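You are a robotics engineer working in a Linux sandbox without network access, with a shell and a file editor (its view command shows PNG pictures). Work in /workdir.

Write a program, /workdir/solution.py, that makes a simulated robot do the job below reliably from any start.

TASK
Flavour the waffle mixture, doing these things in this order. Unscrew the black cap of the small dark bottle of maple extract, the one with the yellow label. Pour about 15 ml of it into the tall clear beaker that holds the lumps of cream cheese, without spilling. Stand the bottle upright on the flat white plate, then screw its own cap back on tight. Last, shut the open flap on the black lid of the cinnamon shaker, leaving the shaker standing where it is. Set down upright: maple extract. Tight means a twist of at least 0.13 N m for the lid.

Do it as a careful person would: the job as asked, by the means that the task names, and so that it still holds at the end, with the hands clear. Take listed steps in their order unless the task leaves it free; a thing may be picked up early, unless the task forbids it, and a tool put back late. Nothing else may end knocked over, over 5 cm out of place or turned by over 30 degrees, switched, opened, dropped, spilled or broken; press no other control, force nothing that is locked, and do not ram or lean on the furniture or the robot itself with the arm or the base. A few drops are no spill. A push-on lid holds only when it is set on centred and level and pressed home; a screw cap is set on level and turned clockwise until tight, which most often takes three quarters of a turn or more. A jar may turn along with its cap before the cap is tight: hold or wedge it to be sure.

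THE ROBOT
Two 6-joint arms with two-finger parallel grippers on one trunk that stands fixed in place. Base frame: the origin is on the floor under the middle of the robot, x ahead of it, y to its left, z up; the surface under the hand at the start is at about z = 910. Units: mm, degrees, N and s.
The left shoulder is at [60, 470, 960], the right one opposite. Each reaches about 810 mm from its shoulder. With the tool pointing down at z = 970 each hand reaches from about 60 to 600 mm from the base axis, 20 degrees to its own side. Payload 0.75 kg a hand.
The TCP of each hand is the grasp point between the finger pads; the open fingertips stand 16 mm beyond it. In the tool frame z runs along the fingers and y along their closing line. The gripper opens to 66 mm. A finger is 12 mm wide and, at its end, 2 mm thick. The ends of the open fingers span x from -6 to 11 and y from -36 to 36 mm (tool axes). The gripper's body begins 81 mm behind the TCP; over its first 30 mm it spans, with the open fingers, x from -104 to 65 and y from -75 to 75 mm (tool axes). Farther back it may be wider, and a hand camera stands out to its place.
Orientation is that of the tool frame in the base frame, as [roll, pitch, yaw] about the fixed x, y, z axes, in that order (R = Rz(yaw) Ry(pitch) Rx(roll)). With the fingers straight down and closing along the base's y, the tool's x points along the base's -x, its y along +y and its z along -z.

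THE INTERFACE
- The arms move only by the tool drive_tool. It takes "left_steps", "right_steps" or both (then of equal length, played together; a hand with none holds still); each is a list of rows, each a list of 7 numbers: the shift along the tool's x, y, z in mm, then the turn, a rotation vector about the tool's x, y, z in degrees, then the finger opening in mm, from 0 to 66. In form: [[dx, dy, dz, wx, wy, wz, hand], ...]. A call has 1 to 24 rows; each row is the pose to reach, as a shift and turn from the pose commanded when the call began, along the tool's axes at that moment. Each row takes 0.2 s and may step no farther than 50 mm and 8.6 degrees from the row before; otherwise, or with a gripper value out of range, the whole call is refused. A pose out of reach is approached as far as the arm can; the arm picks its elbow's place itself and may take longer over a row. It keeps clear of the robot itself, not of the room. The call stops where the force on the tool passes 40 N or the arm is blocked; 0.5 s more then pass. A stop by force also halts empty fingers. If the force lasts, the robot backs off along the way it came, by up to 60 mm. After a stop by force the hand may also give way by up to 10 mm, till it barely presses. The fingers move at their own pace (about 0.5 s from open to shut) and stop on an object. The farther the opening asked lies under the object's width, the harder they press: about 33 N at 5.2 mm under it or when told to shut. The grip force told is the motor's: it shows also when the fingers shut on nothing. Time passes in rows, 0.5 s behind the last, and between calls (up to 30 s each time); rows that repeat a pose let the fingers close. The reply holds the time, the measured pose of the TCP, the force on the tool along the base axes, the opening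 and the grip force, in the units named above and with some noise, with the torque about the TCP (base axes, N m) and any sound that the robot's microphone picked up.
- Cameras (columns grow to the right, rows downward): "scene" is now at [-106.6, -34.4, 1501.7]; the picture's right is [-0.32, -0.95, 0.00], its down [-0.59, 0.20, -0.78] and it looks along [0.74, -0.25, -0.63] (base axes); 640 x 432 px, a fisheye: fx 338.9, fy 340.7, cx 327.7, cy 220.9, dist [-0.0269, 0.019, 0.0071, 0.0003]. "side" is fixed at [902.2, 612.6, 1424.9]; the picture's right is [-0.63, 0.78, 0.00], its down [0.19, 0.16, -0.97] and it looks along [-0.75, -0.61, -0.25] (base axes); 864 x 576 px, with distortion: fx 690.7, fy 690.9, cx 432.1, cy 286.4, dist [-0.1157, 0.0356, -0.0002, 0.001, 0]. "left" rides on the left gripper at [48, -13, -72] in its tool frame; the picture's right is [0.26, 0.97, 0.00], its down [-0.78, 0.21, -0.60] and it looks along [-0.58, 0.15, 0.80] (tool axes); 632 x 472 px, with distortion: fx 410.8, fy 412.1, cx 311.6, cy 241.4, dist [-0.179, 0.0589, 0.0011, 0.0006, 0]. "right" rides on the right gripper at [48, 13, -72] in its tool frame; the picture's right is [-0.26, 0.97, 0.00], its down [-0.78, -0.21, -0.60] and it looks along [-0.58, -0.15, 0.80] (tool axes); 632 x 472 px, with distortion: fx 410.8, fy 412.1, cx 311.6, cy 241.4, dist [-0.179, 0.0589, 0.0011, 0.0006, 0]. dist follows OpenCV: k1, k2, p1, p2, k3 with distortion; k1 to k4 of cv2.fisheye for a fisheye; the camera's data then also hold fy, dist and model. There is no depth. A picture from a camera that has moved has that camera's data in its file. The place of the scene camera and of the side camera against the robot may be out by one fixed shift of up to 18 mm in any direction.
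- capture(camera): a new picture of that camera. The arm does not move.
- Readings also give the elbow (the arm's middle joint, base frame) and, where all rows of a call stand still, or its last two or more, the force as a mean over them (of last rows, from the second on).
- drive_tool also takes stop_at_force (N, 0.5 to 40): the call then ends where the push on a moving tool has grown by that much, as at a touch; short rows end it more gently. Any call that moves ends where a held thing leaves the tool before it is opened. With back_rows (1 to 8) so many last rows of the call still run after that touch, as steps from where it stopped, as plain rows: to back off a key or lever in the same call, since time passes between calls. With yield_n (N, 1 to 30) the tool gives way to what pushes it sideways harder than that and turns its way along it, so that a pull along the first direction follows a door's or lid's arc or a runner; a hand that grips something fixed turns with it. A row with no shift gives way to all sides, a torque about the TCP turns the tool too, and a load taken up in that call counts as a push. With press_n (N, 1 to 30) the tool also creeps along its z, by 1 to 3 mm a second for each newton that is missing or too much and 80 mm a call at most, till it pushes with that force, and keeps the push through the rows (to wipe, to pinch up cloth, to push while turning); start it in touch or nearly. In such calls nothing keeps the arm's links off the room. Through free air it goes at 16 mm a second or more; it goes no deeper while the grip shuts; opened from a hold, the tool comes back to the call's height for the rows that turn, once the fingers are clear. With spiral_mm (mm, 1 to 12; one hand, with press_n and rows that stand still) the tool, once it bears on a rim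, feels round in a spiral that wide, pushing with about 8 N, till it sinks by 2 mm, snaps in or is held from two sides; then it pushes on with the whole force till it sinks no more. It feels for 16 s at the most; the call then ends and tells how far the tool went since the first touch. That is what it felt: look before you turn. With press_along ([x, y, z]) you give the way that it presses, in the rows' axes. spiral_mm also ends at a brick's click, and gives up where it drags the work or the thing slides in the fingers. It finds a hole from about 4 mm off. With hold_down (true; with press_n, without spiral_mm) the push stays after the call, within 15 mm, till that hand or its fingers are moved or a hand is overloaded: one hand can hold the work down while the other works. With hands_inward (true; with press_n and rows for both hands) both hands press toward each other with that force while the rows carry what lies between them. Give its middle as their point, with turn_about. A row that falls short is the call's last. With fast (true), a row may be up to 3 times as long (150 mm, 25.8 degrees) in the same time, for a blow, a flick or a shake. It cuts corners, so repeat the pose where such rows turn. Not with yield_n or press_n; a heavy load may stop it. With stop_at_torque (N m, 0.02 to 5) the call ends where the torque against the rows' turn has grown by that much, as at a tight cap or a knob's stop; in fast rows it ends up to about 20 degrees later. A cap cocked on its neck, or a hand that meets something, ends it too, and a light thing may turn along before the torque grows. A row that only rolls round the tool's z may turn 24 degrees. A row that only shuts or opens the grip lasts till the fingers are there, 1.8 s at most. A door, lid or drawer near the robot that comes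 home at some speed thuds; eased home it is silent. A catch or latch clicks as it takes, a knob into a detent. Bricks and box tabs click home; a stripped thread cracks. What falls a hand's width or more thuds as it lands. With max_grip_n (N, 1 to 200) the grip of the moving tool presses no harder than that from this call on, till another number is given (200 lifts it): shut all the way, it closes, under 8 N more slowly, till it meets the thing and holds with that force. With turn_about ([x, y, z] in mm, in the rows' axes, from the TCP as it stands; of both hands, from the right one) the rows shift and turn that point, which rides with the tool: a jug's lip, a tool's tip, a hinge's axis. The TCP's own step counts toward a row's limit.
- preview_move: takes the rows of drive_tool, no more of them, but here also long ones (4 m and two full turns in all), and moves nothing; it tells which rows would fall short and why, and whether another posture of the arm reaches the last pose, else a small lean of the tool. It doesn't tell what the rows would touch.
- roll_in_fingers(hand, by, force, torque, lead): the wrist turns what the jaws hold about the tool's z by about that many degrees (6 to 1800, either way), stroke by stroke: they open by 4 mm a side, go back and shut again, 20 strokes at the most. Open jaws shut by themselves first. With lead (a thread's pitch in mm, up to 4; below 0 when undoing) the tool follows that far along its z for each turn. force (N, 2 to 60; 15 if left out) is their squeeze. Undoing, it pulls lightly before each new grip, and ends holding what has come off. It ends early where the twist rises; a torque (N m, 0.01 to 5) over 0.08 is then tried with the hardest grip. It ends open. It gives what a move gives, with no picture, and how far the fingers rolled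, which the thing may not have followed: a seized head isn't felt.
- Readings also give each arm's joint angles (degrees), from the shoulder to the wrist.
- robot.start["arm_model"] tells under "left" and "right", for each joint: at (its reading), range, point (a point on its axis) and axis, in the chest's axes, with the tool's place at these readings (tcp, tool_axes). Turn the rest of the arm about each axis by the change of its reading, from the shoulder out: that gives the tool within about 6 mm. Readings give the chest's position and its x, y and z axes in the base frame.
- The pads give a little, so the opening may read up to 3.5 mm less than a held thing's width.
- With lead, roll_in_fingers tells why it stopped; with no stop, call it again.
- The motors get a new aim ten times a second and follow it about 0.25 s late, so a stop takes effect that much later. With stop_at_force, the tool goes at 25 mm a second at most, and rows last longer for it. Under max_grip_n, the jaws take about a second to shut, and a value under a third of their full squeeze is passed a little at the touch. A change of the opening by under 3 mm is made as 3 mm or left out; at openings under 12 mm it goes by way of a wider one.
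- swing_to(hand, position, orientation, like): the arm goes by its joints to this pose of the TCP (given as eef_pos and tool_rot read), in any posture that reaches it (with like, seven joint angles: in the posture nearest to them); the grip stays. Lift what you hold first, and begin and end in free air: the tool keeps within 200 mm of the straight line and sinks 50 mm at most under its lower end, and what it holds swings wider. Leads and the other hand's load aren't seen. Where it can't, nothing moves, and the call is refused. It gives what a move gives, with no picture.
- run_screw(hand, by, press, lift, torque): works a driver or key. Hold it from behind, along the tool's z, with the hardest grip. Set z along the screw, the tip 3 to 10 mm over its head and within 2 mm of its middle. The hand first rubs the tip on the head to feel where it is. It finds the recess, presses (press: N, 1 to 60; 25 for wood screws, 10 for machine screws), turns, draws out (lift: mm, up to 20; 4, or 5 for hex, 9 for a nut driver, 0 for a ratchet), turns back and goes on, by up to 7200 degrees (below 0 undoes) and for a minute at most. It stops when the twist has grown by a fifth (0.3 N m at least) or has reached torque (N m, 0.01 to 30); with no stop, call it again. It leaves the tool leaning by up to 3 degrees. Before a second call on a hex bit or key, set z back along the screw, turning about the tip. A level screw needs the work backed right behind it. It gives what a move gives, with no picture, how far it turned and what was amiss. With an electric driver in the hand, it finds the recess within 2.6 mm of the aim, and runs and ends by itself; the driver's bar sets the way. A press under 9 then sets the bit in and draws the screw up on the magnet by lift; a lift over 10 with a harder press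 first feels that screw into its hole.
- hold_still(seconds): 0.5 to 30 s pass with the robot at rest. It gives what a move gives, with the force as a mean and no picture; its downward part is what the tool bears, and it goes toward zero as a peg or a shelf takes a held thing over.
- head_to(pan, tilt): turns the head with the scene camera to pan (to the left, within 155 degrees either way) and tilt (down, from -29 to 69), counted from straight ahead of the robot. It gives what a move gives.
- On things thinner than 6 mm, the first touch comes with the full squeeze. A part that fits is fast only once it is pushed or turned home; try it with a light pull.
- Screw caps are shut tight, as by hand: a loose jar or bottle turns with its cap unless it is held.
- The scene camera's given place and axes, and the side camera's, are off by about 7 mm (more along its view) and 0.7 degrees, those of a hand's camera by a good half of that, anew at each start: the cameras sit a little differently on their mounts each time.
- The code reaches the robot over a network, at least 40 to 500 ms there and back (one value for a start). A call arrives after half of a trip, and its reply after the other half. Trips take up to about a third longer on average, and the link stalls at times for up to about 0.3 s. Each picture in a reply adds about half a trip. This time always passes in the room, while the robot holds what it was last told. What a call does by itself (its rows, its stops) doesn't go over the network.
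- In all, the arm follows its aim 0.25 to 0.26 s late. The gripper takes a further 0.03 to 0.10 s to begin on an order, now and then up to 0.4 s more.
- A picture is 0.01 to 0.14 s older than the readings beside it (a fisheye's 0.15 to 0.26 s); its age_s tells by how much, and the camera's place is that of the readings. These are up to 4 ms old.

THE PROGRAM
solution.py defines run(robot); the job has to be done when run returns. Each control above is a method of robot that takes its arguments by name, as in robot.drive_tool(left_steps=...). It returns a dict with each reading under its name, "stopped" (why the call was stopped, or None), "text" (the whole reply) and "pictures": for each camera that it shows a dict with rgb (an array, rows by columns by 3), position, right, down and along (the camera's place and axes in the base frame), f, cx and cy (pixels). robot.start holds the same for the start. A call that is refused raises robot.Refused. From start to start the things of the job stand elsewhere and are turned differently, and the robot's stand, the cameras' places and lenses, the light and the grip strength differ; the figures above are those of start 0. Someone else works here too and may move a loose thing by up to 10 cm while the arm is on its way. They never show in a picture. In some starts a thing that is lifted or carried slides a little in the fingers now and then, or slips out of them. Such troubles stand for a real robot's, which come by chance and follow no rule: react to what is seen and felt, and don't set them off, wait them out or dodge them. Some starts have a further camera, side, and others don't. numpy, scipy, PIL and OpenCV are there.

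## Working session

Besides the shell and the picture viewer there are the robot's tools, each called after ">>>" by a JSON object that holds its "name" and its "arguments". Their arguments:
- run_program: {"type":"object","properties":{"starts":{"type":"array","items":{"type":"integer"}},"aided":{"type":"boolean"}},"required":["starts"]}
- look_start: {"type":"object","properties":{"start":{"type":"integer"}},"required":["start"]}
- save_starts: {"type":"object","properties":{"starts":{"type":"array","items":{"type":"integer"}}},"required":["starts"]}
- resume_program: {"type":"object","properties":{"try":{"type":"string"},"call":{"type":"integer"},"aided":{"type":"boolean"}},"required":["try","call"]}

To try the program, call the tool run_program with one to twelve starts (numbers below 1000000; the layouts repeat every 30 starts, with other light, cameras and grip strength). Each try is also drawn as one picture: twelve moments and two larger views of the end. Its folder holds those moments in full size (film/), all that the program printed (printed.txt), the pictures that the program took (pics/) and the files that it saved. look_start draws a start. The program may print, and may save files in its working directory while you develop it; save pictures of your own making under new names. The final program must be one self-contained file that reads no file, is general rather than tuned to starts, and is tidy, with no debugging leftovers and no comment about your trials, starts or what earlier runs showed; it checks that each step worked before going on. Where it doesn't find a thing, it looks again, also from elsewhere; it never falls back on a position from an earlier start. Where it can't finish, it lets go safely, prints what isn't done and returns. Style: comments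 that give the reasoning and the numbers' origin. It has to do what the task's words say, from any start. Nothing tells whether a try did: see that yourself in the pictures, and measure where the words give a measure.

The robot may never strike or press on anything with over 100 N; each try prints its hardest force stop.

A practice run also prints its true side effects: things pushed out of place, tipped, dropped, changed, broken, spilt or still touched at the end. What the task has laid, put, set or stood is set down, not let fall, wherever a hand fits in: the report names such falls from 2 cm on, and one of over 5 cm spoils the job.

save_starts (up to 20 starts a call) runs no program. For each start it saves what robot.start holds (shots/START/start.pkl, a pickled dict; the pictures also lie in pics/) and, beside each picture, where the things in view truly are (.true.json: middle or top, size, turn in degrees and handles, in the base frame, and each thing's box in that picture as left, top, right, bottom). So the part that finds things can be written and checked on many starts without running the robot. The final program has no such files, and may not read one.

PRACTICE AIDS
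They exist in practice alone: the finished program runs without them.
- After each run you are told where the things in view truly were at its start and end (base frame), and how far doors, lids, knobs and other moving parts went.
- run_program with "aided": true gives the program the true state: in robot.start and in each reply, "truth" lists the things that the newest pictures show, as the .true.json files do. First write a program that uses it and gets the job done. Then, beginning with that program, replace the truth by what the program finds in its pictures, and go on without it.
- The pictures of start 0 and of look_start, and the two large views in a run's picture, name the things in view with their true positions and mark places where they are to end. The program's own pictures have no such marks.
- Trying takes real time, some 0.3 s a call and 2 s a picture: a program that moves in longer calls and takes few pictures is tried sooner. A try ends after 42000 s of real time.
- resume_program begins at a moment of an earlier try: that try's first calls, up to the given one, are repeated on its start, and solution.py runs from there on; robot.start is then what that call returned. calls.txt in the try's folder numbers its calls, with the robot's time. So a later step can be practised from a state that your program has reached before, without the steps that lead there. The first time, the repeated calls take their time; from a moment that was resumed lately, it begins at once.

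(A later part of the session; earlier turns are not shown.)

```bash
cd /workdir; cat src/f_cap.py src/g_flap.py src/h_run.py
```

```text
    # ---- back to the right hand and onto the plate

    def hand_back(self):
        """Both arms return to the postures in which the cap came off, where the right hand has the
        neck between its open fingers and sees what is left to correct."""
        right = self.right
        self.back_to_station()
        neck, down = right.forward(self.station[right])[:2]
        bottle = Found(neck - (TOP_GRIP + 4) * UP, UP, 1.0)  # an unscrewed cap stands 4 mm higher
        self.travel(right, neck + 65 * UP, down, self.station[right], [(*neck[:2], 40, neck[2])])
        right.go(neck + 10 * UP, down, speed=60)
        for _ in range(3):
            bottle = self.centre_on(UNCAPPED, bottle, BOTTLE_HEIGHT + 6)
            right.roll_to(-CROSSED)
            right.go(bottle.point(CARRY_GRIP), right.axes, within=2, speed=50)
            right.set_fingers(0)
            if right.holds(2 * BOTTLE_RADIUS):
                self.hang(bottle)
                self.release(self.left)
                return self.look_at_load()
            right.set_fingers(OPEN)
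            self.withdraw(BOTTLE_HEIGHT + 12 - CARRY_GRIP)
            right.roll_to(UNWOUND)
        raise Trouble("the right hand cannot take the bottle back")

    def plate_spot(self, foot):
        """The plate's middle; if that is at the end of the hand's reach, a nearer part of its floor."""
        inward = flat(self.right.shoulder - foot)
        return at_height(foot + unit(inward) * np.clip(norm(inward) - 490, 0, 25), COUNTER + PLATE_FLOOR)

    def look_at_plate(self):
        self.survey("plate")
        foot = self.place("plate")
        if norm(flat(foot - self.right.tcp)) < 60:
            rim = self.right.look().find(PLATE_RIM, foot, 30, lean=1, rise=10)
            foot = rim.foot if rim.score > 0.35 else foot
        return self.plate_spot(foot)

    def hover(self, shape, least, height, **doubt):
        """Bring the TCP so high over the foot of the standing bottle, and note where that is now."""
        for _ in range(5):
            bottle = self.seek("bottle", shape, least, self.stood, MOVED, height, UNWOUND, **doubt)[0]
            self.stood = at_height(bottle.foot, self.stood[2])
            if norm(flat(bottle.foot - self.right.tcp)) < 6:
                break

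    def follow_bottle(self, shape):
        """Make sure that the bottle stands under the open hand. It can shift as the fingers open,
        and 20 mm off their axis they would strike it as they roll; it is then found from higher up."""
        arm = self.right
        seen = arm.look().find(shape, self.stood, 20, lean=5, rise=18)
        if seen.score < 0.25 or norm(arm.in_hand(seen).point(BOTTLE_HEIGHT)[:2]) > 14:
            height = arm.tcp[2] - self.stood[2]
            self.withdraw(max(LOOKOUT - height, 5))
            self.hover(shape, 0.3, LOOKOUT, lean=5, rise=15)
            arm.go(self.stood + (height + 5) * UP, arm.axes, speed=60)

    def round_neck(self, shape, grip):
        """Unwind the wrist and centre the open fingers on the standing bottle."""
        self.follow_bottle(shape)
        self.right.roll_to(UNWOUND)
        self.stood = self.centre_on(shape, Found(self.stood, UP, 1.0), grip, standing=True).foot

    def stand_on_plate(self):
        self.hand_back()
        self.stood = self.set_down(self.plate_spot(self.place("plate")), self.look_at_plate)
        # With empty fingers the whole bottle shows: its height, and by its lean the wrist's own.
        self.right.go(self.stood + UP * (BOTTLE_HEIGHT + 12), self.right.axes, speed=80)
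        self.round_neck(UNCAPPED, BOTTLE_HEIGHT + 6)
        self.withdraw(45)

    # ---- the cap on the counter

    def seek(self, name, shape, least, near, far, height, roll, **doubt):
        """Find a thing from above with the right hand's camera, all round if it is not where it was."""
        arm = self.right
        for reach, turn in ((25, roll), (far, 0), (far, 120), (far, -120)):
            axes = self.down(near, turn)
            rise = next((h for h in range(60, 0, -10) if reach > 25 and arm.reaches(near + UP * (height + h), axes)), 0)
            lookout = arm.leaning(near + UP * (height + rise), axes)
            if arm.clearance(arm.needed(*lookout), self.tall_things()) < 0:
                continue
            self.travel(arm, *lookout, speed=120)
            view = arm.look()
            found = view.find(shape, near, reach, **doubt)
            if found.score > least:
                return found, view
        raise Trouble(f"cannot find the {name} again")

    def see_cap(self):
        """The cap, with the hand over it, and the picture that shows it."""
        for _ in range(4):
            cap, view = self.seek("cap", LONE_CAP, 0.45, self.cap, ROLLED, 90, 0, lean=2, rise=12)
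            self.cap = at_height(cap.foot, COUNTER)
            if norm(flat(cap.foot - self.right.tcp)) < 25:
                return cap, view
        raise Trouble("the cap's place keeps changing")

    def grip_cap(self, cap, way):
        """Close the fingers on it. They open only a little, to fit between things."""
        arm = self.right
        axes, (_, _, grasp, _) = self.grasp_poses(cap.point(CAP.middle) - CAP.middle * UP, way)
        arm.go(grasp - 26 * axes[:, 2], axes, within=2, speed=80)
        doubt = 6 if way[0] == 90 else 14  # the arm's errors change with the wrist's posture
        seen = arm.look().find(CAP, cap.foot, doubt + 4, cap.axis, lean=1, rise=doubt)
        if seen.score < 0.4:
            raise Lost("the cap is not between the right hand's fingers")
        grasp = grasp + seen.foot - cap.foot
        arm.set_fingers(CAP_WIDTH + 12)
        arm.descend(grasp, axes, within=1.5, speed=40)
        arm.set_fingers(0)
        arm.check_hold(CAP_WIDTH)
        self.hang_cap(way[3] + arm.tcp[2] - grasp[2])

    def lift_cap(self):
        arm = self.right
        arm.go(arm.tcp + 20 * UP, arm.axes, within=10, speed=50)
        arm.go(arm.tcp + 50 * UP, arm.axes, within=10, speed=80)
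        arm.check_hold(CAP_WIDTH)

    def barest_roll(self, foot, view, rolls):
        """The roll that keeps the hand off tall things and has plain, pale ground under the fingertips."""
        tips = np.array([(x, side * y, 0) for x in range(-8, 14, 3) for side in (-1, 1) for y in range(19, 29, 3)])
        rolls = [roll for roll in rolls if abs(roll) <= WOUND and self.room_for(foot, (90, 0, roll, CAP_GRIP)) > 5]
        if not rolls:
            raise Trouble("no room or reach to take the cap")
        light = [view.at(view.light, foot + tips @ self.down(foot, roll).T) for roll in rolls]
        return rolls[np.argmax(np.percentile(np.nan_to_num(light, nan=0.6), 10, axis=1) - np.abs(rolls) / 2000)]

    def right_cap(self):
        """One step toward having the cap top up on the bare spot; tells if it is so already. It is
        first brought there, if lying then with its axis the way it is tipped, and then tipped."""
        standing, view = self.see_cap()
        lying = view.find_lying(CAP, standing.point(CAP_WIDTH / 2), 8)
        cap = max(standing, lying, key=lambda found: found.score)
        room, swerve = max((min(self.room_for(self.spot, (pitch, swerve, 0, CAP_GRIP)) for pitch in TIPPING), swerve)
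                           for swerve in range(-90, 91, 30))
        along = (self.right.azimuth(cap.foot) - bearing(cap.axis) + 90) % 180 - 90  # the roll to close across it
        if norm(flat(cap.foot - self.spot)) > 40 or (cap is lying and abs((along + swerve + 90) % 180 - 90) > 25):
            rolls = along + np.array([-180, 0, 180]) if cap is lying else range(-180, 180, 15)
            way, pitch = (90, 0, self.barest_roll(standing.foot, view, rolls), CAP_GRIP), 90
        elif cap is standing and not shows_hollow(view, cap):
            return True
        elif room > 5:
            way, pitch = (TIPPING[0], swerve, 0, CAP_GRIP + 3), TIPPING[1]
        else:
            raise Trouble("no room or reach to turn the cap over")
        self.grip_cap(cap, way)
        self.lift_cap()
        self.set_cap_aside(pitch=pitch, swerve=swerve)
        return False

    def recover_cap(self):
        """A cap that has slipped out lies under the place where the hand stopped, any way up."""
        self.cap = at_height(self.right.tcp, COUNTER)
        for _ in range(10):
            self.right.set_fingers(OPEN)
            try:
                if self.right_cap():
                    return
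            except Lost:
                self.cap = at_height(self.right.tcp, COUNTER)
        raise Trouble("cannot stand the dropped cap up")

    # ---- the cap goes back on

    def cap_depth(self):
        """How far the held cap's rim seems to be beyond the TCP. The line of sight to its top is
        surer than the distance, so it is cut with the tool's axis."""
        arm = self.right
        cap = arm.in_room(self.hanging)
        cap = arm.in_hand(arm.look().find(CAP_TOP, cap.foot - 4 * UP, 3, cap.axis, lean=2, rise=10))
        if cap.score < 0.3:
            return self.hanging.foot[2] + self.cap_error
        sight = cap.point(CAP_HEIGHT) - arm.eye
        return arm.eye[2] - sight[2] * (arm.eye[:2] @ sight[:2]) / (sight[:2] @ sight[:2]) + CAP_HEIGHT

    def pick_cap(self):
        """Two grips, a quarter turn apart, slide the cap onto the axis that the wrist rolls about."""
        arm = self.right
        cap = self.see_cap()[0]
        if norm(flat(cap.foot - self.spot)) > 50:
            raise Lost("the cap is not where it was set down")
        self.grip_cap(cap, (90, 0, 0, CAP_GRIP))
        arm.set_fingers(CAP_WIDTH + 10)
        arm.roll_to(arm.order[5] - 90)
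        arm.set_fingers(0)
        arm.check_hold(CAP_WIDTH)
        self.hang_cap(self.hanging.foot[2])
        self.cap_error = self.cap_depth() - self.hanging.foot[2]
        self.lift_cap()

    def find_mouth(self):
        """With the cap hovering over it, and the wrist rolled as it will be to set the cap on, since
        the hand sags toward its heavy side. The cap hides the neck, so the bottle's height and lean
        are taken as known. Also notes whether the cap has slid in the fingers."""
        self.hover(UNCAPPED, 0.2, BOTTLE_HEIGHT + CAP_HEIGHT + 25, lean=0.1, rise=0.2)
        self.right.check_hold(CAP_WIDTH)
        self.hang_cap(max(self.cap_depth() - self.cap_error, self.hanging.foot[2] - 1))  # it only slides out
        return self.stood + BOTTLE_HEIGHT * UP

    def bottle_came_along(self):
        """Whether the bottle hangs from the lifted cap, which then has gone on unnoticed. Seen from
        above, the label's height is good to about 12 mm."""
        label = self.right.look().find(LABELLED, self.stood + 30 * UP, 6, lean=2, rise=14)
        return label.score > 0.35 and label.foot[2] > self.stood[2] + 20

    def set_cap_on(self):
        """The cap has little over a millimetre of play. Where it lands on the lip, it is lifted and
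        tried beside; it is on when it has sunk over the neck, which it does by 11 mm."""
        arm = self.right
        # A honeycomb of places from the middle outward, and farther along the camera's line of sight.
        # The hand drifts outward by 1.2 mm as it comes down.
        nudges = sorted(([1.9 * (i + j / 2), 1.65 * j, 0] for i in range(-3, 4) for j in range(-2, 3)),
                        key=lambda nudge: math.hypot(0.7 * nudge[0], nudge[1])) - np.array([1.2, 0, 0])
        for count in (7, 15, 15, 15):
            mouth = self.find_mouth()
            axes = self.down(mouth, UNWOUND)
            touches = [mouth[2] + self.hanging.foot[2]]  # the TCP's height at the lip: as seen, then as felt
            for nudge in nudges[:count] @ axes.T:
                lip = np.median(touches[-3:])
                landing = arm.needed(at_height(mouth + nudge, lip), axes)
                arm.go(*arm.on_arc(landing, 16), within=3, speed=40)
                arm.sink_to(lip + 6)
                over = max(arm.tcp[2] - lip, 4)
                arm.trim(*arm.on_arc(landing, over), 0.6)
                arm.lower(over + 16, by_shoulder=True)
                if arm.tcp[2] < lip - 6:
                    return arm.set_fingers(OPEN)
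                touches.append(arm.tcp[2])
            arm.go(*arm.on_arc(landing, 25), within=5, speed=40)
            if self.bottle_came_along():
                arm.lower(45, by_shoulder=True)
                return arm.set_fingers(OPEN)
        raise Trouble("the cap does not go onto the neck")

    def screw_stroke(self, force, prove):
        """Turn clockwise while pressing down, then let go. Once the cap is seated the bottle turns
        along, at a twist that grows with the push. To prove it tight, that twist has to be such,
        over 140 degrees, that the harder push of a last quick nip makes more than enough of it."""
        arm = self.right
        resting, twists, tight = arm.order, [], False
        for _ in range(36):
            if arm.order[5] > WOUND - 1:
                break
            if arm.pressing() < 0.8 * force:  # at the outset, and after a stop has taken the push off
                arm.bear_down(force)
            elif arm.bear_down(force, min(35, WOUND - arm.order[5])):
                twists.append(arm.read("wrist_torque")[2] - WRIST_FRICTION)
                if tight := prove and len(twists) > 3 and np.mean(twists[-4:]) * NIP / force > 1.1 * TIGHT:
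                    arm.push(NIP - force, min(24, WOUND + 8 - arm.order[5]), turn=125, fast=True)
                    break
        arm.drive(np.r_[resting[:5], arm.joints[5]], speed=40)
        arm.set_fingers(OPEN)
        return tight

    def screw_tight(self):
        """The left hand seldom reaches the plate, so the bottle is held by pressing it down. A light
        stroke runs the cap down its thread; then it has to prove tight in two fresh grips."""
        arm, proofs = self.right, 0
        for stroke in range(7):
            self.round_neck(CAPPED, SCREW_GRIP)
            arm.set_fingers(0)
            arm.check_hold(CAP_WIDTH)  # the bare neck is 17 mm wide
            # The stop goes by a reading with the friction in it, which grows as the elbow straightens.
            force = np.interp(arm.joints[2], (42, 70), (18, 27)) if stroke else 12
            proofs += self.screw_stroke(force, prove=stroke > 0)
            if proofs == 2:
                return
        raise Trouble("the cap does not tighten")

    def cap_bottle(self):
        for _ in range(3):
            try:
                self.pick_cap()
                self.set_cap_on()
                self.screw_tight()
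                break
            except Lost:
                self.recover_cap()
        else:
            raise Trouble("the cap keeps slipping from the fingers")
        self.withdraw(45)
        self.follow_bottle(CAPPED)
        self.go_home(self.right)

    # ---- the shaker

    def look_at_lid(self):
        """The lid's middle, a vector toward its open half, and the tool's axes. Pitched, and rolled
        to have its camera on top, the hand looks straight down and reaches farthest."""
        arm = self.left
        for _ in range(4):
            self.survey("shaker")
            lid = self.place("shaker") + UP * SHAKER_HEIGHT
            beyond = lid + 90 * UP + 50 * heading(arm.azimuth(lid))
            pitch = next((p for p in (55, 45) if arm.reaches(beyond, aim(arm.azimuth(lid), p, CAMERA_UP))), 35)
            for height, reach in ((90, 60), (55, 15)):
                axes = aim(arm.azimuth(lid), pitch, CAMERA_UP)
                self.travel(arm, lid + height * UP - axes @ FINGERTIP, axes, self.home[arm])
                view = arm.look()
                found = view.find(LID, lid, reach, lean=2, rise=reach / 3 + 5)
                lid = found.foot
                if found.score < 0.3:
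                    break
            else:
                # The open half is a brown sieve; the rest is black.
                angles = np.arange(0, 360, 10)
                top = lid + np.array([ring(radius, -2, angles) for radius in range(10, 25, 2)])
                r, g, _ = view.at(view.rgb, top).T
                return lid, np.nan_to_num(r - g).mean(1) @ [heading(angle) for angle in angles], axes
            self.go_home(arm)
        raise Trouble("the left hand cannot see the shaker")

    def press_home(self):
        """Press harder and harder till it clicks. A catch may take 40 N at the flap's very edge, and
        so 60 N farther in. A steady push ends at the arm's stop, so brief ones are added to it."""
        arm, heard = self.left, self.link.heard
        heard.clear()
        arm.lower(32)
        for brief in (12, 24, 36):
            for force in (10, 18, 26, 26):
                if "click" not in heard:
                    arm.bear_down(force)
            if "click" not in heard:
                arm.push(brief)
        return "click" in heard

    def shut_flap(self):
        """The flap is hinged across the lid's middle. The shut fingers come down behind it, fold it
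        over and press near its edge, which is still over the shaker's foot."""
        arm, open_side = self.left, np.zeros(3)
        for edge in (19, 22, 16):
            lid, brown, axes = self.look_at_lid()
            open_side += brown  # a flap that is nearly down hides the sieve
            forward, tip_on_lid = unit(open_side), lid - axes @ FINGERTIP
            arm.set_fingers(0)
            # The fingers widen by 19 degrees, and their underside has to pass 9 mm over the flap's top.
            behind = FLAP_LENGTH + 9 - 25 * math.tan(math.asin(-axes[2, 2]) - math.radians(19))
            for ahead, height in ((-25, 50), (-25, behind), (edge, 22)):
                arm.go(tip_on_lid + ahead * forward + UP * height, axes, within=2.5, speed=50)
            shut = self.press_home()
            arm.go(tip_on_lid + edge * forward + UP * 60, axes, within=10, speed=60)
            arm.set_fingers(OPEN)
            if shut:
                return self.go_home(arm)
        raise Trouble("the flap does not click shut")

    # ---- giving up

    def let_go(self):
        """Set down on the bare spot whatever is held, and take both hands clear."""
        left, right = self.left, self.right
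        if left.joints[4] < 0 and not left.load:
            self.release(left)
        for last_load in (False, True):
            if right.load and right.gap > CAP_WIDTH / 2:
                self.set_aside()
            self.start_over()
            if last_load or not left.load or left.gap < CAP_WIDTH / 2:
                break
            self.hand_back()
        self.go_home(left)


def run(robot):
    job = Job(robot)
    steps = [("unscrew the cap", job.open_bottle), ("pour 15 ml into the beaker", job.pour),
             ("stand the bottle on the plate", job.stand_on_plate), ("screw the cap on tight", job.cap_bottle),
             ("shut the shaker's flap", job.shut_flap)]
    for number, (name, step) in enumerate(steps):
        try:
            step()
        except (Trouble, robot.Refused) as trouble:
            print(f"Not done: {name}: {trouble}.")
            if step == job.pour:  # the bottle is best put away and shut all the same
                continue
            for name, _ in steps[number + 1:]:
                print(f"Not done: {name}.")
            try:
                job.let_go()
            except (Trouble, robot.Refused) as trouble:
                print(f"The hands stay as they are, rather than drop anything: {trouble}.")
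            return
```

>>> {"name": "run_program", "arguments": {"starts": [204,205,206,207,208,209,210,211,212,213,214,215]}}

```text
start 204: the program ran to its end; ended at 668 s after 410 calls; force stops 2, the hardest at 40 N; side effects: none; picture: runs/100_start204/film.png
truly, at the start (base frame, mm): maple extract bottle middle [479.0, -46.0, 955.0], turned -179.0 degrees; mixing beaker middle [529.0, 135.0, 1005.0], turned -67.0 degrees; side plate middle [552.0, -226.0, 920.0], turned 43.0 degrees; cinnamon shaker flap middle [579.0, 280.0, 1055.0], turned to 88.0 degrees (shut 0.0, open 110.0); cinnamon shaker cap middle [580.0, 280.0, 1029.0], turned -90.0 degrees; cinnamon shaker middle [580.0, 280.0, 972.0], turned -90.0 degrees; cream cheese slice middle [515.0, 130.0, 971.0]
truly, at the end (base frame, mm): maple extract bottle middle [532.0, -229.0, 962.0], turned -26.0 degrees; mixing beaker middle [529.0, 135.0, 1005.0], turned -67.0 degrees; side plate middle [552.0, -226.0, 920.0], turned 43.0 degrees; cinnamon shaker flap middle [566.0, 280.0, 1041.0], turned to -0.0 degrees (shut 0.0, open 110.0); cinnamon shaker cap middle [580.0, 280.0, 1029.0], turned -90.0 degrees; lid middle [532.0, -229.0, 1002.0], turned 34.0 degrees; cinnamon shaker middle [580.0, 280.0, 972.0], turned -90.0 degrees; cream cheese slice middle [515.0, 130.0, 971.0]
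truly, parts that move: cinnamon shaker flap turns from 0 (shut) to 110 (open) degrees: 88 at the start, -0 to 88 on the way, -0 at the end; blender button slides from 0 (shut) to 3 (open) mm: -0 at the start, -0 to -0 on the way, -0 at the end; left gadget drawer slides from 0 (shut) to 360 (open) mm: 0 at the start, 0 to 0 on the way, 0 at the end; cutlery drawer slides from 0 (shut) to 360 (open) mm: 0 at the start, 0 to 0 on the way, 0 at the end; right gadget drawer slides from 0 (shut) to 360 (open) mm: 0 at the start, 0 to 0 on the way, 0 at the end

start 205: the program ran to its end; ended at 462 s after 344 calls; force stops 1, the hardest at 40 N; side effects: none; picture: runs/100_start205/film.png
truly, at the start (base frame, mm): maple extract bottle middle [535.0, 8.0, 955.0], turned -65.0 degrees; mixing beaker middle [442.0, 131.0, 1005.0], turned -52.0 degrees; side plate middle [421.0, -250.0, 920.0], turned 94.0 degrees; cinnamon shaker flap middle [429.0, 330.0, 1055.0], turned to 88.0 degrees (shut 0.0, open 110.0); cinnamon shaker cap middle [430.0, 330.0, 1029.0], turned -90.0 degrees; cinnamon shaker middle [430.0, 330.0, 972.0], turned -90.0 degrees; cereal bowl middle [614.0, 527.0, 962.0], turned -90.0 degrees; blender beater disc middle [625.0, -367.0, 940.0], turned to -0.0 degrees (shut 0.0, open 360.0); tongs middle [564.0, -281.0, 925.0], turned -90.0 degrees; cream cheese slice middle [431.0, 122.0, 971.0]; cream cheese lump middle [440.0, 134.0, 939.0]
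truly, at the end (base frame, mm): maple extract bottle middle [420.0, -246.0, 962.0], turned 100.0 degrees; mixing beaker middle [442.0, 131.0, 1005.0], turned -52.0 degrees; side plate middle [421.0, -250.0, 920.0], turned 94.0 degrees; cinnamon shaker flap middle [416.0, 330.0, 1041.0], turned to -0.0 degrees (shut 0.0, open 110.0); cinnamon shaker cap middle [430.0, 330.0, 1029.0], turned -90.0 degrees; cinnamon shaker middle [430.0, 330.0, 972.0], turned -90.0 degrees; lid middle [420.0, -246.0, 1002.0], turned 158.0 degrees; cereal bowl middle [614.0, 527.0, 962.0], turned -90.0 degrees; blender beater disc middle [625.0, -367.0, 940.0], turned to -0.0 degrees (shut 0.0, open 360.0); tongs middle [564.0, -281.0, 925.0], turned -90.0 degrees; cream cheese slice middle [431.0, 122.0, 971.0]; cream cheese lump middle [440.0, 134.0, 939.0]
truly, parts that move: cinnamon shaker flap turns from 0 (shut) to 110 (open) degrees: 88 at the start, -0 to 88.6 on the way, -0 at the end; blender beater disc turns from 0 (shut) to 360 (open) degrees: -0 at the start, -0 to -0 on the way, -0 at the end; blender button slides from 0 (shut) to 3 (open) mm: -0 at the start, -0 to -0 on the way, -0 at the end; left gadget drawer slides from 0 (shut) to 360 (open) mm: 0 at the start, 0 to 0 on the way, 0 at the end; right gadget drawer slides from 0 (shut) to 360 (open) mm: 0 at the start, 0 to 0 on the way, 0 at the end; cutlery drawer slides from 0 (shut) to 360 (open) mm: 0 at the start, 0 to 0 on the way, 0 at the end

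start 206: the program ran to its end; ended at 619 s after 514 calls; force stops 2, the hardest at 40 N; side effects: none; picture: runs/100_start206/film.png
truly, at the start (base frame, mm): maple extract bottle middle [415.0, -32.0, 955.0], turned 69.0 degrees; mixing beaker middle [407.0, 105.0, 1005.0], turned -35.0 degrees; side plate middle [384.0, -303.0, 920.0], turned -109.0 degrees; cinnamon shaker flap middle [429.0, 230.0, 1055.0], turned to 88.0 degrees (shut 0.0, open 110.0); cinnamon shaker cap middle [430.0, 230.0, 1029.0], turned -90.0 degrees; cinnamon shaker middle [430.0, 230.0, 972.0], turned -90.0 degrees; tongs middle [564.0, -381.0, 925.0], turned -90.0 degrees; cereal bowl middle [614.0, 427.0, 962.0], turned -90.0 degrees; cream cheese slice middle [399.0, 93.0, 971.0]; cream cheese lump middle [404.0, 107.0, 939.0]
truly, at the end (base frame, mm): maple extract bottle middle [388.0, -298.0, 962.0], turned 126.0 degrees; mixing beaker middle [407.0, 105.0, 1005.0], turned -35.0 degrees; side plate middle [384.0, -303.0, 920.0], turned -109.0 degrees; cinnamon shaker flap middle [416.0, 230.0, 1041.0], turned to -0.0 degrees (shut 0.0, open 110.0); lid middle [388.0, -298.0, 1002.0], turned -170.0 degrees; cinnamon shaker cap middle [430.0, 230.0, 1029.0], turned -90.0 degrees; cinnamon shaker middle [430.0, 230.0, 972.0], turned -90.0 degrees; cereal bowl middle [614.0, 427.0, 962.0], turned -90.0 degrees; tongs middle [564.0, -381.0, 925.0], turned -90.0 degrees; cream cheese slice middle [399.0, 93.0, 971.0]; cream cheese lump middle [404.0, 107.0, 939.0]
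truly, parts that move: cinnamon shaker flap turns from 0 (shut) to 110 (open) degrees: 88 at the start, -0 to 88 on the way, -0 at the end; blender button slides from 0 (shut) to 3 (open) mm: -0 at the start, -0 to -0 on the way, -0 at the end; left gadget drawer slides from 0 (shut) to 360 (open) mm: 0 at the start, 0 to 0 on the way, 0 at the end; cutlery drawer slides from 0 (shut) to 360 (open) mm: 0 at the start, 0 to 0 on the way, 0 at the end; right gadget drawer slides from 0 (shut) to 360 (open) mm: 0 at the start, 0 to 0 on the way, 0 at the end

start 207: the program ran to its end; ended at 490 s after 425 calls; force stops 2, the hardest at 40 N; side effects: none; picture: runs/100_start207/film.png
truly, at the start (base frame, mm): maple extract bottle middle [390.0, -70.0, 955.0], turned 139.0 degrees; mixing beaker middle [399.0, 64.0, 1005.0], turned 97.0 degrees; side plate middle [330.0, -260.0, 920.0], turned -145.0 degrees; cinnamon shaker flap middle [379.0, 180.0, 1055.0], turned to 88.0 degrees (shut 0.0, open 110.0); tongs middle [514.0, -431.0, 925.0], turned -90.0 degrees; cinnamon shaker cap middle [380.0, 180.0, 1029.0], turned -90.0 degrees; cereal bowl middle [564.0, 377.0, 962.0], turned -90.0 degrees; cinnamon shaker middle [380.0, 180.0, 972.0], turned -90.0 degrees; stick blender middle [575.0, -341.0, 940.0], turned -90.0 degrees; blender button middle [575.0, -232.0, 969.0], slid to -0.0 (shut 0.0, open 3.0); lid middle [390.0, -70.0, 995.0], turned 139.0 degrees
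truly, at the end (base frame, mm): maple extract bottle middle [339.0, -253.0, 962.0], turned -71.0 degrees; mixing beaker middle [399.0, 64.0, 1005.0], turned 97.0 degrees; side plate middle [330.0, -260.0, 920.0], turned -146.0 degrees; cinnamon shaker flap middle [366.0, 180.0, 1041.0], turned to -0.0 degrees (shut 0.0, open 110.0); lid middle [339.0, -253.0, 1002.0], turned -13.0 degrees; tongs middle [514.0, -431.0, 925.0], turned -90.0 degrees; cinnamon shaker cap middle [380.0, 180.0, 1029.0], turned -89.0 degrees; cereal bowl middle [564.0, 377.0, 962.0], turned -90.0 degrees; cinnamon shaker middle [380.0, 180.0, 972.0], turned -89.0 degrees; stick blender middle [575.0, -341.0, 940.0], turned -90.0 degrees; blender button middle [575.0, -232.0, 969.0], slid to -0.0 (shut 0.0, open 3.0)
truly, parts that move: cinnamon shaker flap turns from 0 (shut) to 110 (open) degrees: 88 at the start, -0 to 88 on the way, -0 at the end; blender button slides from 0 (shut) to 3 (open) mm: -0 at the start, -0 to -0 on the way, -0 at the end; left gadget drawer slides from 0 (shut) to 360 (open) mm: 0 at the start, 0 to 0 on the way, 0 at the end; cutlery drawer slides from 0 (shut) to 360 (open) mm: 0 at the start, 0 to 0 on the way, 0 at the end; right gadget drawer slides from 0 (shut) to 360 (open) mm: 0 at the start, 0 to 0 on the way, 0 at the end

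start 208: the program ran to its end; ended at 486 s after 404 calls; force stops 1, the hardest at 40 N; side effects: none; picture: runs/100_start208/film.png
truly, at the start (base frame, mm): maple extract bottle middle [341.0, -112.0, 955.0], turned 177.0 degrees; mixing beaker middle [403.0, 7.0, 1005.0], turned 89.0 degrees; side plate middle [340.0, -251.0, 920.0], turned -179.0 degrees; cinnamon shaker flap middle [379.0, 130.0, 1055.0], turned to 88.0 degrees (shut 0.0, open 110.0); tongs middle [514.0, -481.0, 925.0], turned -90.0 degrees; cereal bowl middle [564.0, 327.0, 962.0], turned -90.0 degrees; cinnamon shaker cap middle [380.0, 130.0, 1029.0], turned -90.0 degrees; stick blender middle [575.0, -391.0, 940.0], turned -90.0 degrees; blender button middle [575.0, -282.0, 969.0], slid to -0.0 (shut 0.0, open 3.0); lid middle [341.0, -112.0, 995.0], turned 177.0 degrees; cinnamon shaker middle [380.0, 130.0, 972.0], turned -90.0 degrees; left gadget drawer middle [447.0, -343.0, 758.0], slid to 0.0 (shut 0.0, open 360.0)
truly, at the end (base frame, mm): maple extract bottle middle [337.0, -249.0, 962.0], turned -31.0 degrees; mixing beaker middle [403.0, 7.0, 1005.0], turned 89.0 degrees; side plate middle [340.0, -251.0, 920.0], turned -179.0 degrees; cinnamon shaker flap middle [366.0, 130.0, 1041.0], turned to -0.0 degrees (shut 0.0, open 110.0); lid middle [337.0, -249.0, 1002.0], turned 30.0 degrees; tongs middle [514.0, -481.0, 925.0], turned -90.0 degrees; cereal bowl middle [564.0, 327.0, 962.0], turned -90.0 degrees; cinnamon shaker cap middle [380.0, 130.0, 1029.0], turned -90.0 degrees; stick blender middle [575.0, -391.0, 940.0], turned -90.0 degrees; blender button middle [575.0, -282.0, 969.0], slid to -0.0 (shut 0.0, open 3.0); cinnamon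 shaker middle [380.0, 130.0, 972.0], turned -90.0 degrees
truly, parts that move: cinnamon shaker flap turns from 0 (shut) to 110 (open) degrees: 88 at the start, -0 to 88 on the way, -0 at the end; blender button slides from 0 (shut) to 3 (open) mm: -0 at the start, -0 to -0 on the way, -0 at the end; left gadget drawer slides from 0 (shut) to 360 (open) mm: 0 at the start, 0 to 0 on the way, 0 at the end; cutlery drawer slides from 0 (shut) to 360 (open) mm: 0 at the start, 0 to 0 on the way, 0 at the end; right gadget drawer slides from 0 (shut) to 360 (open) mm: 0 at the start, 0 to 0 on the way, 0 at the end

start 209: the program ran to its end; ended at 529 s after 359 calls; force stops 1, the hardest at 42 N; side effects: none; picture: runs/100_start209/film.png
truly, at the start (base frame, mm): maple extract bottle middle [464.0, -146.0, 955.0], turned -146.0 degrees; mixing beaker middle [345.0, 57.0, 1005.0], turned -170.0 degrees; side plate middle [365.0, -314.0, 920.0], turned 179.0 degrees; cinnamon shaker flap middle [379.0, 180.0, 1055.0], turned to 88.0 degrees (shut 0.0, open 110.0); tongs middle [514.0, -431.0, 925.0], turned -90.0 degrees; cinnamon shaker cap middle [380.0, 180.0, 1029.0], turned -90.0 degrees; cereal bowl middle [564.0, 377.0, 962.0], turned -90.0 degrees; cinnamon shaker middle [380.0, 180.0, 972.0], turned -90.0 degrees; lid middle [464.0, -146.0, 995.0], turned -146.0 degrees; stick blender middle [575.0, -341.0, 940.0], turned -90.0 degrees; blender button middle [575.0, -232.0, 969.0], slid to -0.0 (shut 0.0, open 3.0); cream cheese slice middle [343.0, 72.0, 971.0]
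truly, at the end (base frame, mm): maple extract bottle middle [361.0, -307.0, 962.0], turned 2.0 degrees; mixing beaker middle [345.0, 57.0, 1005.0], turned -170.0 degrees; side plate middle [365.0, -314.0, 920.0], turned 179.0 degrees; cinnamon shaker flap middle [366.0, 180.0, 1041.0], turned to -0.0 degrees (shut 0.0, open 110.0); lid middle [361.0, -307.0, 1002.0], turned 40.0 degrees; cinnamon shaker cap middle [380.0, 180.0, 1029.0], turned -90.0 degrees; tongs middle [514.0, -431.0, 925.0], turned -90.0 degrees; cereal bowl middle [564.0, 377.0, 962.0], turned -90.0 degrees; cinnamon shaker middle [380.0, 180.0, 972.0], turned -90.0 degrees; stick blender middle [575.0, -341.0, 940.0], turned -90.0 degrees; blender button middle [575.0, -232.0, 969.0], slid to -0.0 (shut 0.0, open 3.0); cream cheese slice middle [343.0, 72.0, 971.0]
truly, parts that move: cinnamon shaker flap turns from 0 (shut) to 110 (open) degrees: 88 at the start, -0 to 88 on the way, -0 at the end; blender button slides from 0 (shut) to 3 (open) mm: -0 at the start, -0 to -0 on the way, -0 at the end; left gadget drawer slides from 0 (shut) to 360 (open) mm: 0 at the start, 0 to 0 on the way, 0 at the end; right gadget drawer slides from 0 (shut) to 360 (open) mm: 0 at the start, 0 to 0 on the way, 0 at the end; cutlery drawer slides from 0 (shut) to 360 (open) mm: 0 at the start, 0 to 0 on the way, 0 at the end

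start 210: the program ran to its end; ended at 583 s after 355 calls; force stops 3, the hardest at 40 N; side effects: none; picture: runs/100_start210/film.png
truly, at the start (base frame, mm): maple extract bottle middle [473.0, -79.0, 955.0], turned -17.0 degrees; mixing beaker middle [375.0, 64.0, 1005.0], turned -117.0 degrees; side plate middle [350.0, -232.0, 920.0], turned 100.0 degrees; cinnamon shaker flap middle [379.0, 180.0, 1055.0], turned to 88.0 degrees (shut 0.0, open 110.0); tongs middle [514.0, -431.0, 925.0], turned -90.0 degrees; cinnamon shaker cap middle [380.0, 180.0, 1029.0], turned -90.0 degrees; cereal bowl middle [564.0, 377.0, 962.0], turned -90.0 degrees; cinnamon shaker middle [380.0, 180.0, 972.0], turned -90.0 degrees; stick blender middle [575.0, -341.0, 940.0], turned -90.0 degrees; blender button middle [575.0, -232.0, 969.0], slid to -0.0 (shut 0.0, open 3.0); cream cheese slice middle [363.0, 70.0, 971.0]
truly, at the end (base frame, mm): maple extract bottle middle [351.0, -225.0, 962.0], turned 135.0 degrees; mixing beaker middle [375.0, 64.0, 1005.0], turned -117.0 degrees; side plate middle [350.0, -232.0, 920.0], turned 100.0 degrees; cinnamon shaker flap middle [366.0, 180.0, 1041.0], turned to -0.0 degrees (shut 0.0, open 110.0); lid middle [351.0, -225.0, 1002.0], turned -164.0 degrees; tongs middle [514.0, -431.0, 925.0], turned -90.0 degrees; cinnamon shaker cap middle [380.0, 180.0, 1029.0], turned -90.0 degrees; cereal bowl middle [564.0, 377.0, 962.0], turned -90.0 degrees; cinnamon shaker middle [380.0, 180.0, 972.0], turned -90.0 degrees; stick blender middle [575.0, -341.0, 940.0], turned -90.0 degrees; blender button middle [575.0, -232.0, 969.0], slid to -0.0 (shut 0.0, open 3.0); cream cheese slice middle [363.0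, 70.0, 971.0]; paper towel middle [640.0, -638.0, 911.0], its own corners [[503.0, -568.0, 911.0], [508.0, -718.0, 911.0], [777.0, -708.0, 911.0], [772.0, -558.0, 911.0]], 100% lying open
truly, parts that move: cinnamon shaker flap turns from 0 (shut) to 110 (open) degrees: 88 at the start, -0 to 88 on the way, -0 at the end; blender button slides from 0 (shut) to 3 (open) mm: -0 at the start, -0 to -0 on the way, -0 at the end; left gadget drawer slides from 0 (shut) to 360 (open) mm: 0 at the start, 0 to 0 on the way, 0 at the end; right gadget drawer slides from 0 (shut) to 360 (open) mm: 0 at the start, 0 to 0 on the way, 0 at the end; cane syrup bottle flip lid turns from 0 (shut) to 150 (open) degrees: -0 at the start, -0 to -0 on the way, -0 at the end; cutlery drawer slides from 0 (shut) to 360 (open) mm: 0 at the start, 0 to 0 on the way, 0 at the end

start 211: the program ran to its end; ended at 466 s after 356 calls; force stops 1, the hardest at 40 N; side effects: none; picture: runs/100_start211/film.png
truly, at the start (base frame, mm): maple extract bottle middle [551.0, -137.0, 955.0], turned 64.0 degrees; mixing beaker middle [419.0, -100.0, 1005.0], turned 9.0 degrees; side plate middle [445.0, -391.0, 920.0], turned 161.0 degrees; cinnamon shaker flap middle [479.0, 80.0, 1055.0], turned to 88.0 degrees (shut 0.0, open 110.0); tongs middle [614.0, -531.0, 925.0], turned -90.0 degrees; cream cheese slice middle [421.0, -115.0, 971.0]; blender button middle [675.0, -332.0, 969.0], slid to -0.0 (shut 0.0, open 3.0); stick blender middle [675.0, -441.0, 940.0], turned -90.0 degrees; cream cheese lump middle [415.0, -101.0, 939.0]; lid middle [551.0, -137.0, 995.0], turned 64.0 degrees
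truly, at the end (base frame, mm): maple extract bottle middle [450.0, -388.0, 962.0], turned 151.0 degrees; mixing beaker middle [419.0, -100.0, 1005.0], turned 9.0 degrees; side plate middle [445.0, -391.0, 920.0], turned 160.0 degrees; cinnamon shaker flap middle [468.0, 81.0, 1041.0], turned to -0.0 degrees (shut 0.0, open 110.0); lid middle [450.0, -388.0, 1002.0], turned -154.0 degrees; tongs middle [614.0, -531.0, 925.0], turned -90.0 degrees; cream cheese slice middle [421.0, -115.0, 971.0]; cream cheese lump middle [415.0, -101.0, 939.0]
truly, parts that move: cinnamon shaker flap turns from 0 (shut) to 110 (open) degrees: 88 at the start, -0 to 88 on the way, -0 at the end; blender button slides from 0 (shut) to 3 (open) mm: -0 at the start, -0 to -0 on the way, -0 at the end; left gadget drawer slides from 0 (shut) to 360 (open) mm: 0 at the start, 0 to 0 on the way, 0 at the end; right gadget drawer slides from 0 (shut) to 360 (open) mm: 0 at the start, 0 to 0 on the way, 0 at the end; cutlery drawer slides from 0 (shut) to 360 (open) mm: 0 at the start, 0 to 0 on the way, 0 at the end

start 212: the program ran to its end; ended at 556 s after 424 calls; force stops 2, the hardest at 40 N; side effects: none; picture: runs/100_start212/film.png
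truly, at the start (base frame, mm): maple extract bottle middle [265.0, -144.0, 955.0], turned -91.0 degrees; mixing beaker middle [316.0, 0.0, 1005.0], turned 110.0 degrees; side plate middle [335.0, -310.0, 920.0], turned -104.0 degrees; cinnamon shaker flap middle [379.0, 180.0, 1055.0], turned to 88.0 degrees (shut 0.0, open 110.0); tongs middle [514.0, -431.0, 925.0], turned -90.0 degrees; cinnamon shaker cap middle [380.0, 180.0, 1029.0], turned -90.0 degrees; cereal bowl middle [564.0, 377.0, 962.0], turned -90.0 degrees; cinnamon shaker middle [380.0, 180.0, 972.0], turned -90.0 degrees; lid middle [265.0, -144.0, 995.0], turned -91.0 degrees; stick blender middle [575.0, -341.0, 940.0], turned -90.0 degrees; blender button middle [575.0, -232.0, 969.0], slid to -0.0 (shut 0.0, open 3.0)
truly, at the end (base frame, mm): maple extract bottle middle [330.0, -306.0, 962.0], turned 63.0 degrees; mixing beaker middle [316.0, 0.0, 1005.0], turned 110.0 degrees; side plate middle [335.0, -310.0, 920.0], turned -104.0 degrees; cinnamon shaker flap middle [366.0, 180.0, 1041.0], turned to -0.0 degrees (shut 0.0, open 110.0); lid middle [330.0, -306.0, 1002.0], turned 114.0 degrees; cinnamon shaker cap middle [380.0, 180.0, 1029.0], turned -90.0 degrees; tongs middle [514.0, -431.0, 925.0], turned -90.0 degrees; cereal bowl middle [564.0, 377.0, 962.0], turned -90.0 degrees; cinnamon shaker middle [380.0, 180.0, 972.0], turned -90.0 degrees; stick blender middle [575.0, -341.0, 940.0], turned -90.0 degrees; blender button middle [575.0, -232.0, 969.0], slid to -0.0 (shut 0.0, open 3.0)
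truly, parts that move: cinnamon shaker flap turns from 0 (shut) to 110 (open) degrees: 88 at the start, -0 to 88 on the way, -0 at the end; blender button slides from 0 (shut) to 3 (open) mm: -0 at the start, -0 to -0 on the way, -0 at the end; left gadget drawer slides from 0 (shut) to 360 (open) mm: 0 at the start, 0 to 0 on the way, 0 at the end; cutlery drawer slides from 0 (shut) to 360 (open) mm: 0 at the start, 0 to 0 on the way, 0 at the end; right gadget drawer slides from 0 (shut) to 360 (open) mm: 0 at the start, 0 to 0 on the way, 0 at the end; blender beater disc turns from 0 (shut) to 360 (open) degrees: -0 at the start, -0 to -0 on the way, -0 at the end

start 213: the program ran to its end; ended at 479 s after 366 calls; force stops 2, the hardest at 40 N; side effects: none; picture: runs/100_start213/film.png
truly, at the start (base frame, mm): maple extract bottle middle [457.0, 2.0, 955.0], turned 72.0 degrees; mixing beaker middle [496.0, 120.0, 1005.0], turned 5.0 degrees; side plate middle [385.0, -221.0, 920.0], turned 52.0 degrees; cinnamon shaker flap middle [429.0, 230.0, 1055.0], turned to 88.0 degrees (shut 0.0, open 110.0); cinnamon shaker cap middle [430.0, 230.0, 1029.0], turned -90.0 degrees; cinnamon shaker middle [430.0, 230.0, 972.0], turned -90.0 degrees; tongs middle [564.0, -381.0, 925.0], turned -90.0 degrees; cereal bowl middle [614.0, 427.0, 962.0], turned -90.0 degrees; blender beater disc middle [625.0, -467.0, 940.0], turned to -0.0 degrees (shut 0.0, open 360.0)
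truly, at the end (base frame, mm): maple extract bottle middle [379.0, -218.0, 962.0], turned -127.0 degrees; mixing beaker middle [496.0, 120.0, 1005.0], turned 5.0 degrees; side plate middle [385.0, -221.0, 920.0], turned 51.0 degrees; cinnamon shaker flap middle [416.0, 230.0, 1041.0], turned to -0.0 degrees (shut 0.0, open 110.0); cinnamon shaker cap middle [430.0, 230.0, 1029.0], turned -90.0 degrees; lid middle [379.0, -218.0, 1002.0], turned -68.0 degrees; cinnamon shaker middle [430.0, 230.0, 972.0], turned -90.0 degrees; tongs middle [564.0, -381.0, 925.0], turned -90.0 degrees; cereal bowl middle [614.0, 427.0, 962.0], turned -90.0 degrees; blender beater disc middle [625.0, -467.0, 940.0], turned to -0.0 degrees (shut 0.0, open 360.0)
truly, parts that move: cinnamon shaker flap turns from 0 (shut) to 110 (open) degrees: 88 at the start, -0 to 88 on the way, -0 at the end; blender beater disc turns from 0 (shut) to 360 (open) degrees: -0 at the start, -0 to -0 on the way, -0 at the end; blender button slides from 0 (shut) to 3 (open) mm: -0 at the start, -0 to -0 on the way, -0 at the end; left gadget drawer slides from 0 (shut) to 360 (open) mm: 0 at the start, 0 to 0 on the way, 0 at the end; cutlery drawer slides from 0 (shut) to 360 (open) mm: 0 at the start, 0 to 0 on the way, 0 at the end; right gadget drawer slides from 0 (shut) to 360 (open) mm: 0 at the start, 0 to 0 on the way, 0 at the end

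start 214: the program ran to its end; ended at 388 s after 331 calls; force stops 1, the hardest at 40 N; side effects: none; picture: runs/100_start214/film.png
truly, at the start (base frame, mm): maple extract bottle middle [296.0, -269.0, 955.0], turned 83.0 degrees; mixing beaker middle [340.0, -63.0, 1005.0], turned -180.0 degrees; side plate middle [345.0, -424.0, 920.0], turned -66.0 degrees; cinnamon shaker flap middle [379.0, 130.0, 1055.0], turned to 88.0 degrees (shut 0.0, open 110.0); lid middle [296.0, -269.0, 995.0], turned 83.0 degrees; tongs middle [514.0, -481.0, 925.0], turned -90.0 degrees; cereal bowl middle [564.0, 327.0, 962.0], turned -90.0 degrees; cinnamon shaker cap middle [380.0, 130.0, 1029.0], turned -90.0 degrees; stick blender middle [575.0, -391.0, 940.0], turned -90.0 degrees; blender button middle [575.0, -282.0, 969.0], slid to -0.0 (shut 0.0, open 3.0); cinnamon shaker middle [380.0, 130.0, 972.0], turned -90.0 degrees; left gadget drawer middle [447.0, -343.0, 758.0], slid to 0.0 (shut 0.0, open 360.0)
truly, at the end (base frame, mm): maple extract bottle middle [348.0, -419.0, 962.0], turned -151.0 degrees; mixing beaker middle [340.0, -63.0, 1005.0], turned -180.0 degrees; side plate middle [345.0, -424.0, 920.0], turned -67.0 degrees; cinnamon shaker flap middle [366.0, 130.0, 1041.0], turned to -0.0 degrees (shut 0.0, open 110.0); lid middle [348.0, -419.0, 1002.0], turned -87.0 degrees; tongs middle [514.0, -481.0, 925.0], turned -90.0 degrees; cereal bowl middle [564.0, 327.0, 962.0], turned -90.0 degrees; cinnamon shaker cap middle [380.0, 130.0, 1029.0], turned -90.0 degrees; stick blender middle [575.0, -391.0, 940.0], turned -90.0 degrees; blender button middle [575.0, -282.0, 969.0], slid to -0.0 (shut 0.0, open 3.0);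 cinnamon shaker middle [380.0, 130.0, 972.0], turned -90.0 degrees; left gadget drawer middle [447.0, -343.0, 758.0], slid to 0.0 (shut 0.0, open 360.0)
truly, parts that move: cinnamon shaker flap turns from 0 (shut) to 110 (open) degrees: 88 at the start, -0 to 88 on the way, -0 at the end; blender button slides from 0 (shut) to 3 (open) mm: -0 at the start, -0 to -0 on the way, -0 at the end; left gadget drawer slides from 0 (shut) to 360 (open) mm: 0 at the start, 0 to 0 on the way, 0 at the end; cutlery drawer slides from 0 (shut) to 360 (open) mm: 0 at the start, 0 to 0 on the way, 0 at the end; right gadget drawer slides from 0 (shut) to 360 (open) mm: 0 at the start, 0 to 0 on the way, 0 at the end

start 215: the program ran to its end; ended at 414 s after 336 calls; force stops 1, the hardest at 40 N; side effects: none; picture: runs/100_start215/film.png
truly, at the start (base frame, mm): maple extract bottle middle [349.0, -127.0, 955.0], turned -50.0 degrees; mixing beaker middle [424.0, 46.0, 1005.0], turned -7.0 degrees; side plate middle [327.0, -289.0, 920.0], turned -146.0 degrees; cinnamon shaker flap middle [379.0, 180.0, 1055.0], turned to 88.0 degrees (shut 0.0, open 110.0); tongs middle [514.0, -431.0, 925.0], turned -90.0 degrees; cinnamon shaker cap middle [380.0, 180.0, 1029.0], turned -90.0 degrees; cereal bowl middle [564.0, 377.0, 962.0], turned -90.0 degrees; blender beater disc middle [575.0, -517.0, 940.0], turned to -0.0 degrees (shut 0.0, open 360.0); cinnamon shaker middle [380.0, 180.0, 972.0], turned -90.0 degrees; lid middle [349.0, -127.0, 995.0], turned -50.0 degrees; stick blender middle [575.0, -341.0, 940.0], turned -90.0 degrees; blender button middle [575.0, -232.0, 969.0], slid to -0.0 (shut 0.0, open 3.0)
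truly, at the end (base frame, mm): maple extract bottle middle [332.0, -280.0, 962.0], turned 148.0 degrees; mixing beaker middle [424.0, 46.0, 1005.0], turned -7.0 degrees; side plate middle [327.0, -289.0, 920.0], turned -147.0 degrees; cinnamon shaker flap middle [366.0, 180.0, 1041.0], turned to -0.0 degrees (shut 0.0, open 110.0); lid middle [332.0, -280.0, 1002.0], turned -154.0 degrees; tongs middle [514.0, -431.0, 925.0], turned -90.0 degrees; cinnamon shaker cap middle [380.0, 180.0, 1029.0], turned -90.0 degrees; cereal bowl middle [564.0, 377.0, 962.0], turned -90.0 degrees; blender beater disc middle [575.0, -517.0, 940.0], turned to -0.0 degrees (shut 0.0, open 360.0); cinnamon shaker middle [380.0, 180.0, 972.0], turned -90.0 degrees; stick blender middle [575.0, -341.0, 940.0], turned -90.0 degrees; blender button middle [575.0, -232.0, 969.0], slid to -0.0 (shut 0.0, open 3.0)
truly, parts that move: cinnamon shaker flap turns from 0 (shut) to 110 (open) degrees: 88 at the start, -0 to 88 on the way, -0 at the end; blender beater disc turns from 0 (shut) to 360 (open) degrees: -0 at the start, -0 to -0 on the way, -0 at the end; blender button slides from 0 (shut) to 3 (open) mm: -0 at the start, -0 to -0 on the way, -0 at the end; left gadget drawer slides from 0 (shut) to 360 (open) mm: 0 at the start, 0 to 0 on the way, 0 at the end; cutlery drawer slides from 0 (shut) to 360 (open) mm: 0 at the start, 0 to 0 on the way, 0 at the end; right gadget drawer slides from 0 (shut) to 360 (open) mm: 0 at the start, 0 to 0 on the way, 0 at the end
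```

```bash
cd /workdir; cp solution.py final_100.py; for r in runs/100_start*; do echo "$r: printed=[$(cat $r/printed.txt | tr '\n' ' ' | cut -c1-200)] $(cmp -s $r/solution.py solution.py && echo same)"; done; ls; ls dev; tail -5 runs/100_start209/calls.txt | cut -c1-300
```

```text
runs/100_start204: printed=[] same
runs/100_start205: printed=[] same
runs/100_start206: printed=[] same
runs/100_start207: printed=[] same
runs/100_start208: printed=[] same
runs/100_start209: printed=[] same
runs/100_start210: printed=[] same
runs/100_start211: printed=[] same
runs/100_start212: printed=[] same
runs/100_start213: printed=[] same
runs/100_start214: printed=[] same
runs/100_start215: printed=[] same
__pycache__
dev
final_090.py
final_097.py
final_100.py
log.txt
m1.png
m2.png
pics
runs
shots
solution.py
src
src_bak_0100
src_bak_0140
src_bak_0700
src_bak_1030
src_bak_1400
src_bak_1530
src_bak_1620
src_bak_1845
src_bak_1900
src_bak_2100
src_bak_2230
start0
tab.py
bk.py
build.py
calls.py
common.py
dose.py
e1.py
e10.py
e11.py
e12.py
e13.py
e2.py
e3.py
e4.py
e5.py
e6.py
e7.py
e8.py
e9.py
fake.py
fit0.py
flapstat.py
grasps.py
hooks.py
kin0.py
labelfill.py
leftsee.py
lh.py
lib0.py
link0.py
lowers.py
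lowers2.py
lowers3.py
mont.py
notes.txt
ov.py
pourpics.py
pressstat.py
rel.py
sc_eval.py
sc_eval2.py
sc_feat.py
sc_feat2.py
scpour.py
scr.sh
strokes.py
sum.py
t1.py
t10.py
t11.py
t12.py
t13.py
t14.py
t15.py
t16.py
t17.py
t18.py
t19.py
t2.py
t20.py
t21.py
t22.py
t23.py
t24.py
t25.py
t26.py
t27.py
t28.py
t29.py
t3.py
t30.py
t31.py
t4.py
t40.py
t41.py
t42.py
t43.py
t44.py
t45.py
t46.py
t47.py
t48.py
t5.py
t6.py
t7.py
t8.py
t9.py
tools.py
tri.py
x1.py
x10.py
x11.py
x12.py
x13.py
x14.py
x15.py
x16.py
x17.py
x18.py
x2.py
x3.py
x4.py
x5.py
x6.py
x7.py
x8.py
x9.py
355 518.1 s drive_tool
356 520.2 s drive_tool
357 521.8 s drive_tool
358 523.7 s drive_tool
359 528.4 s drive_tool
```

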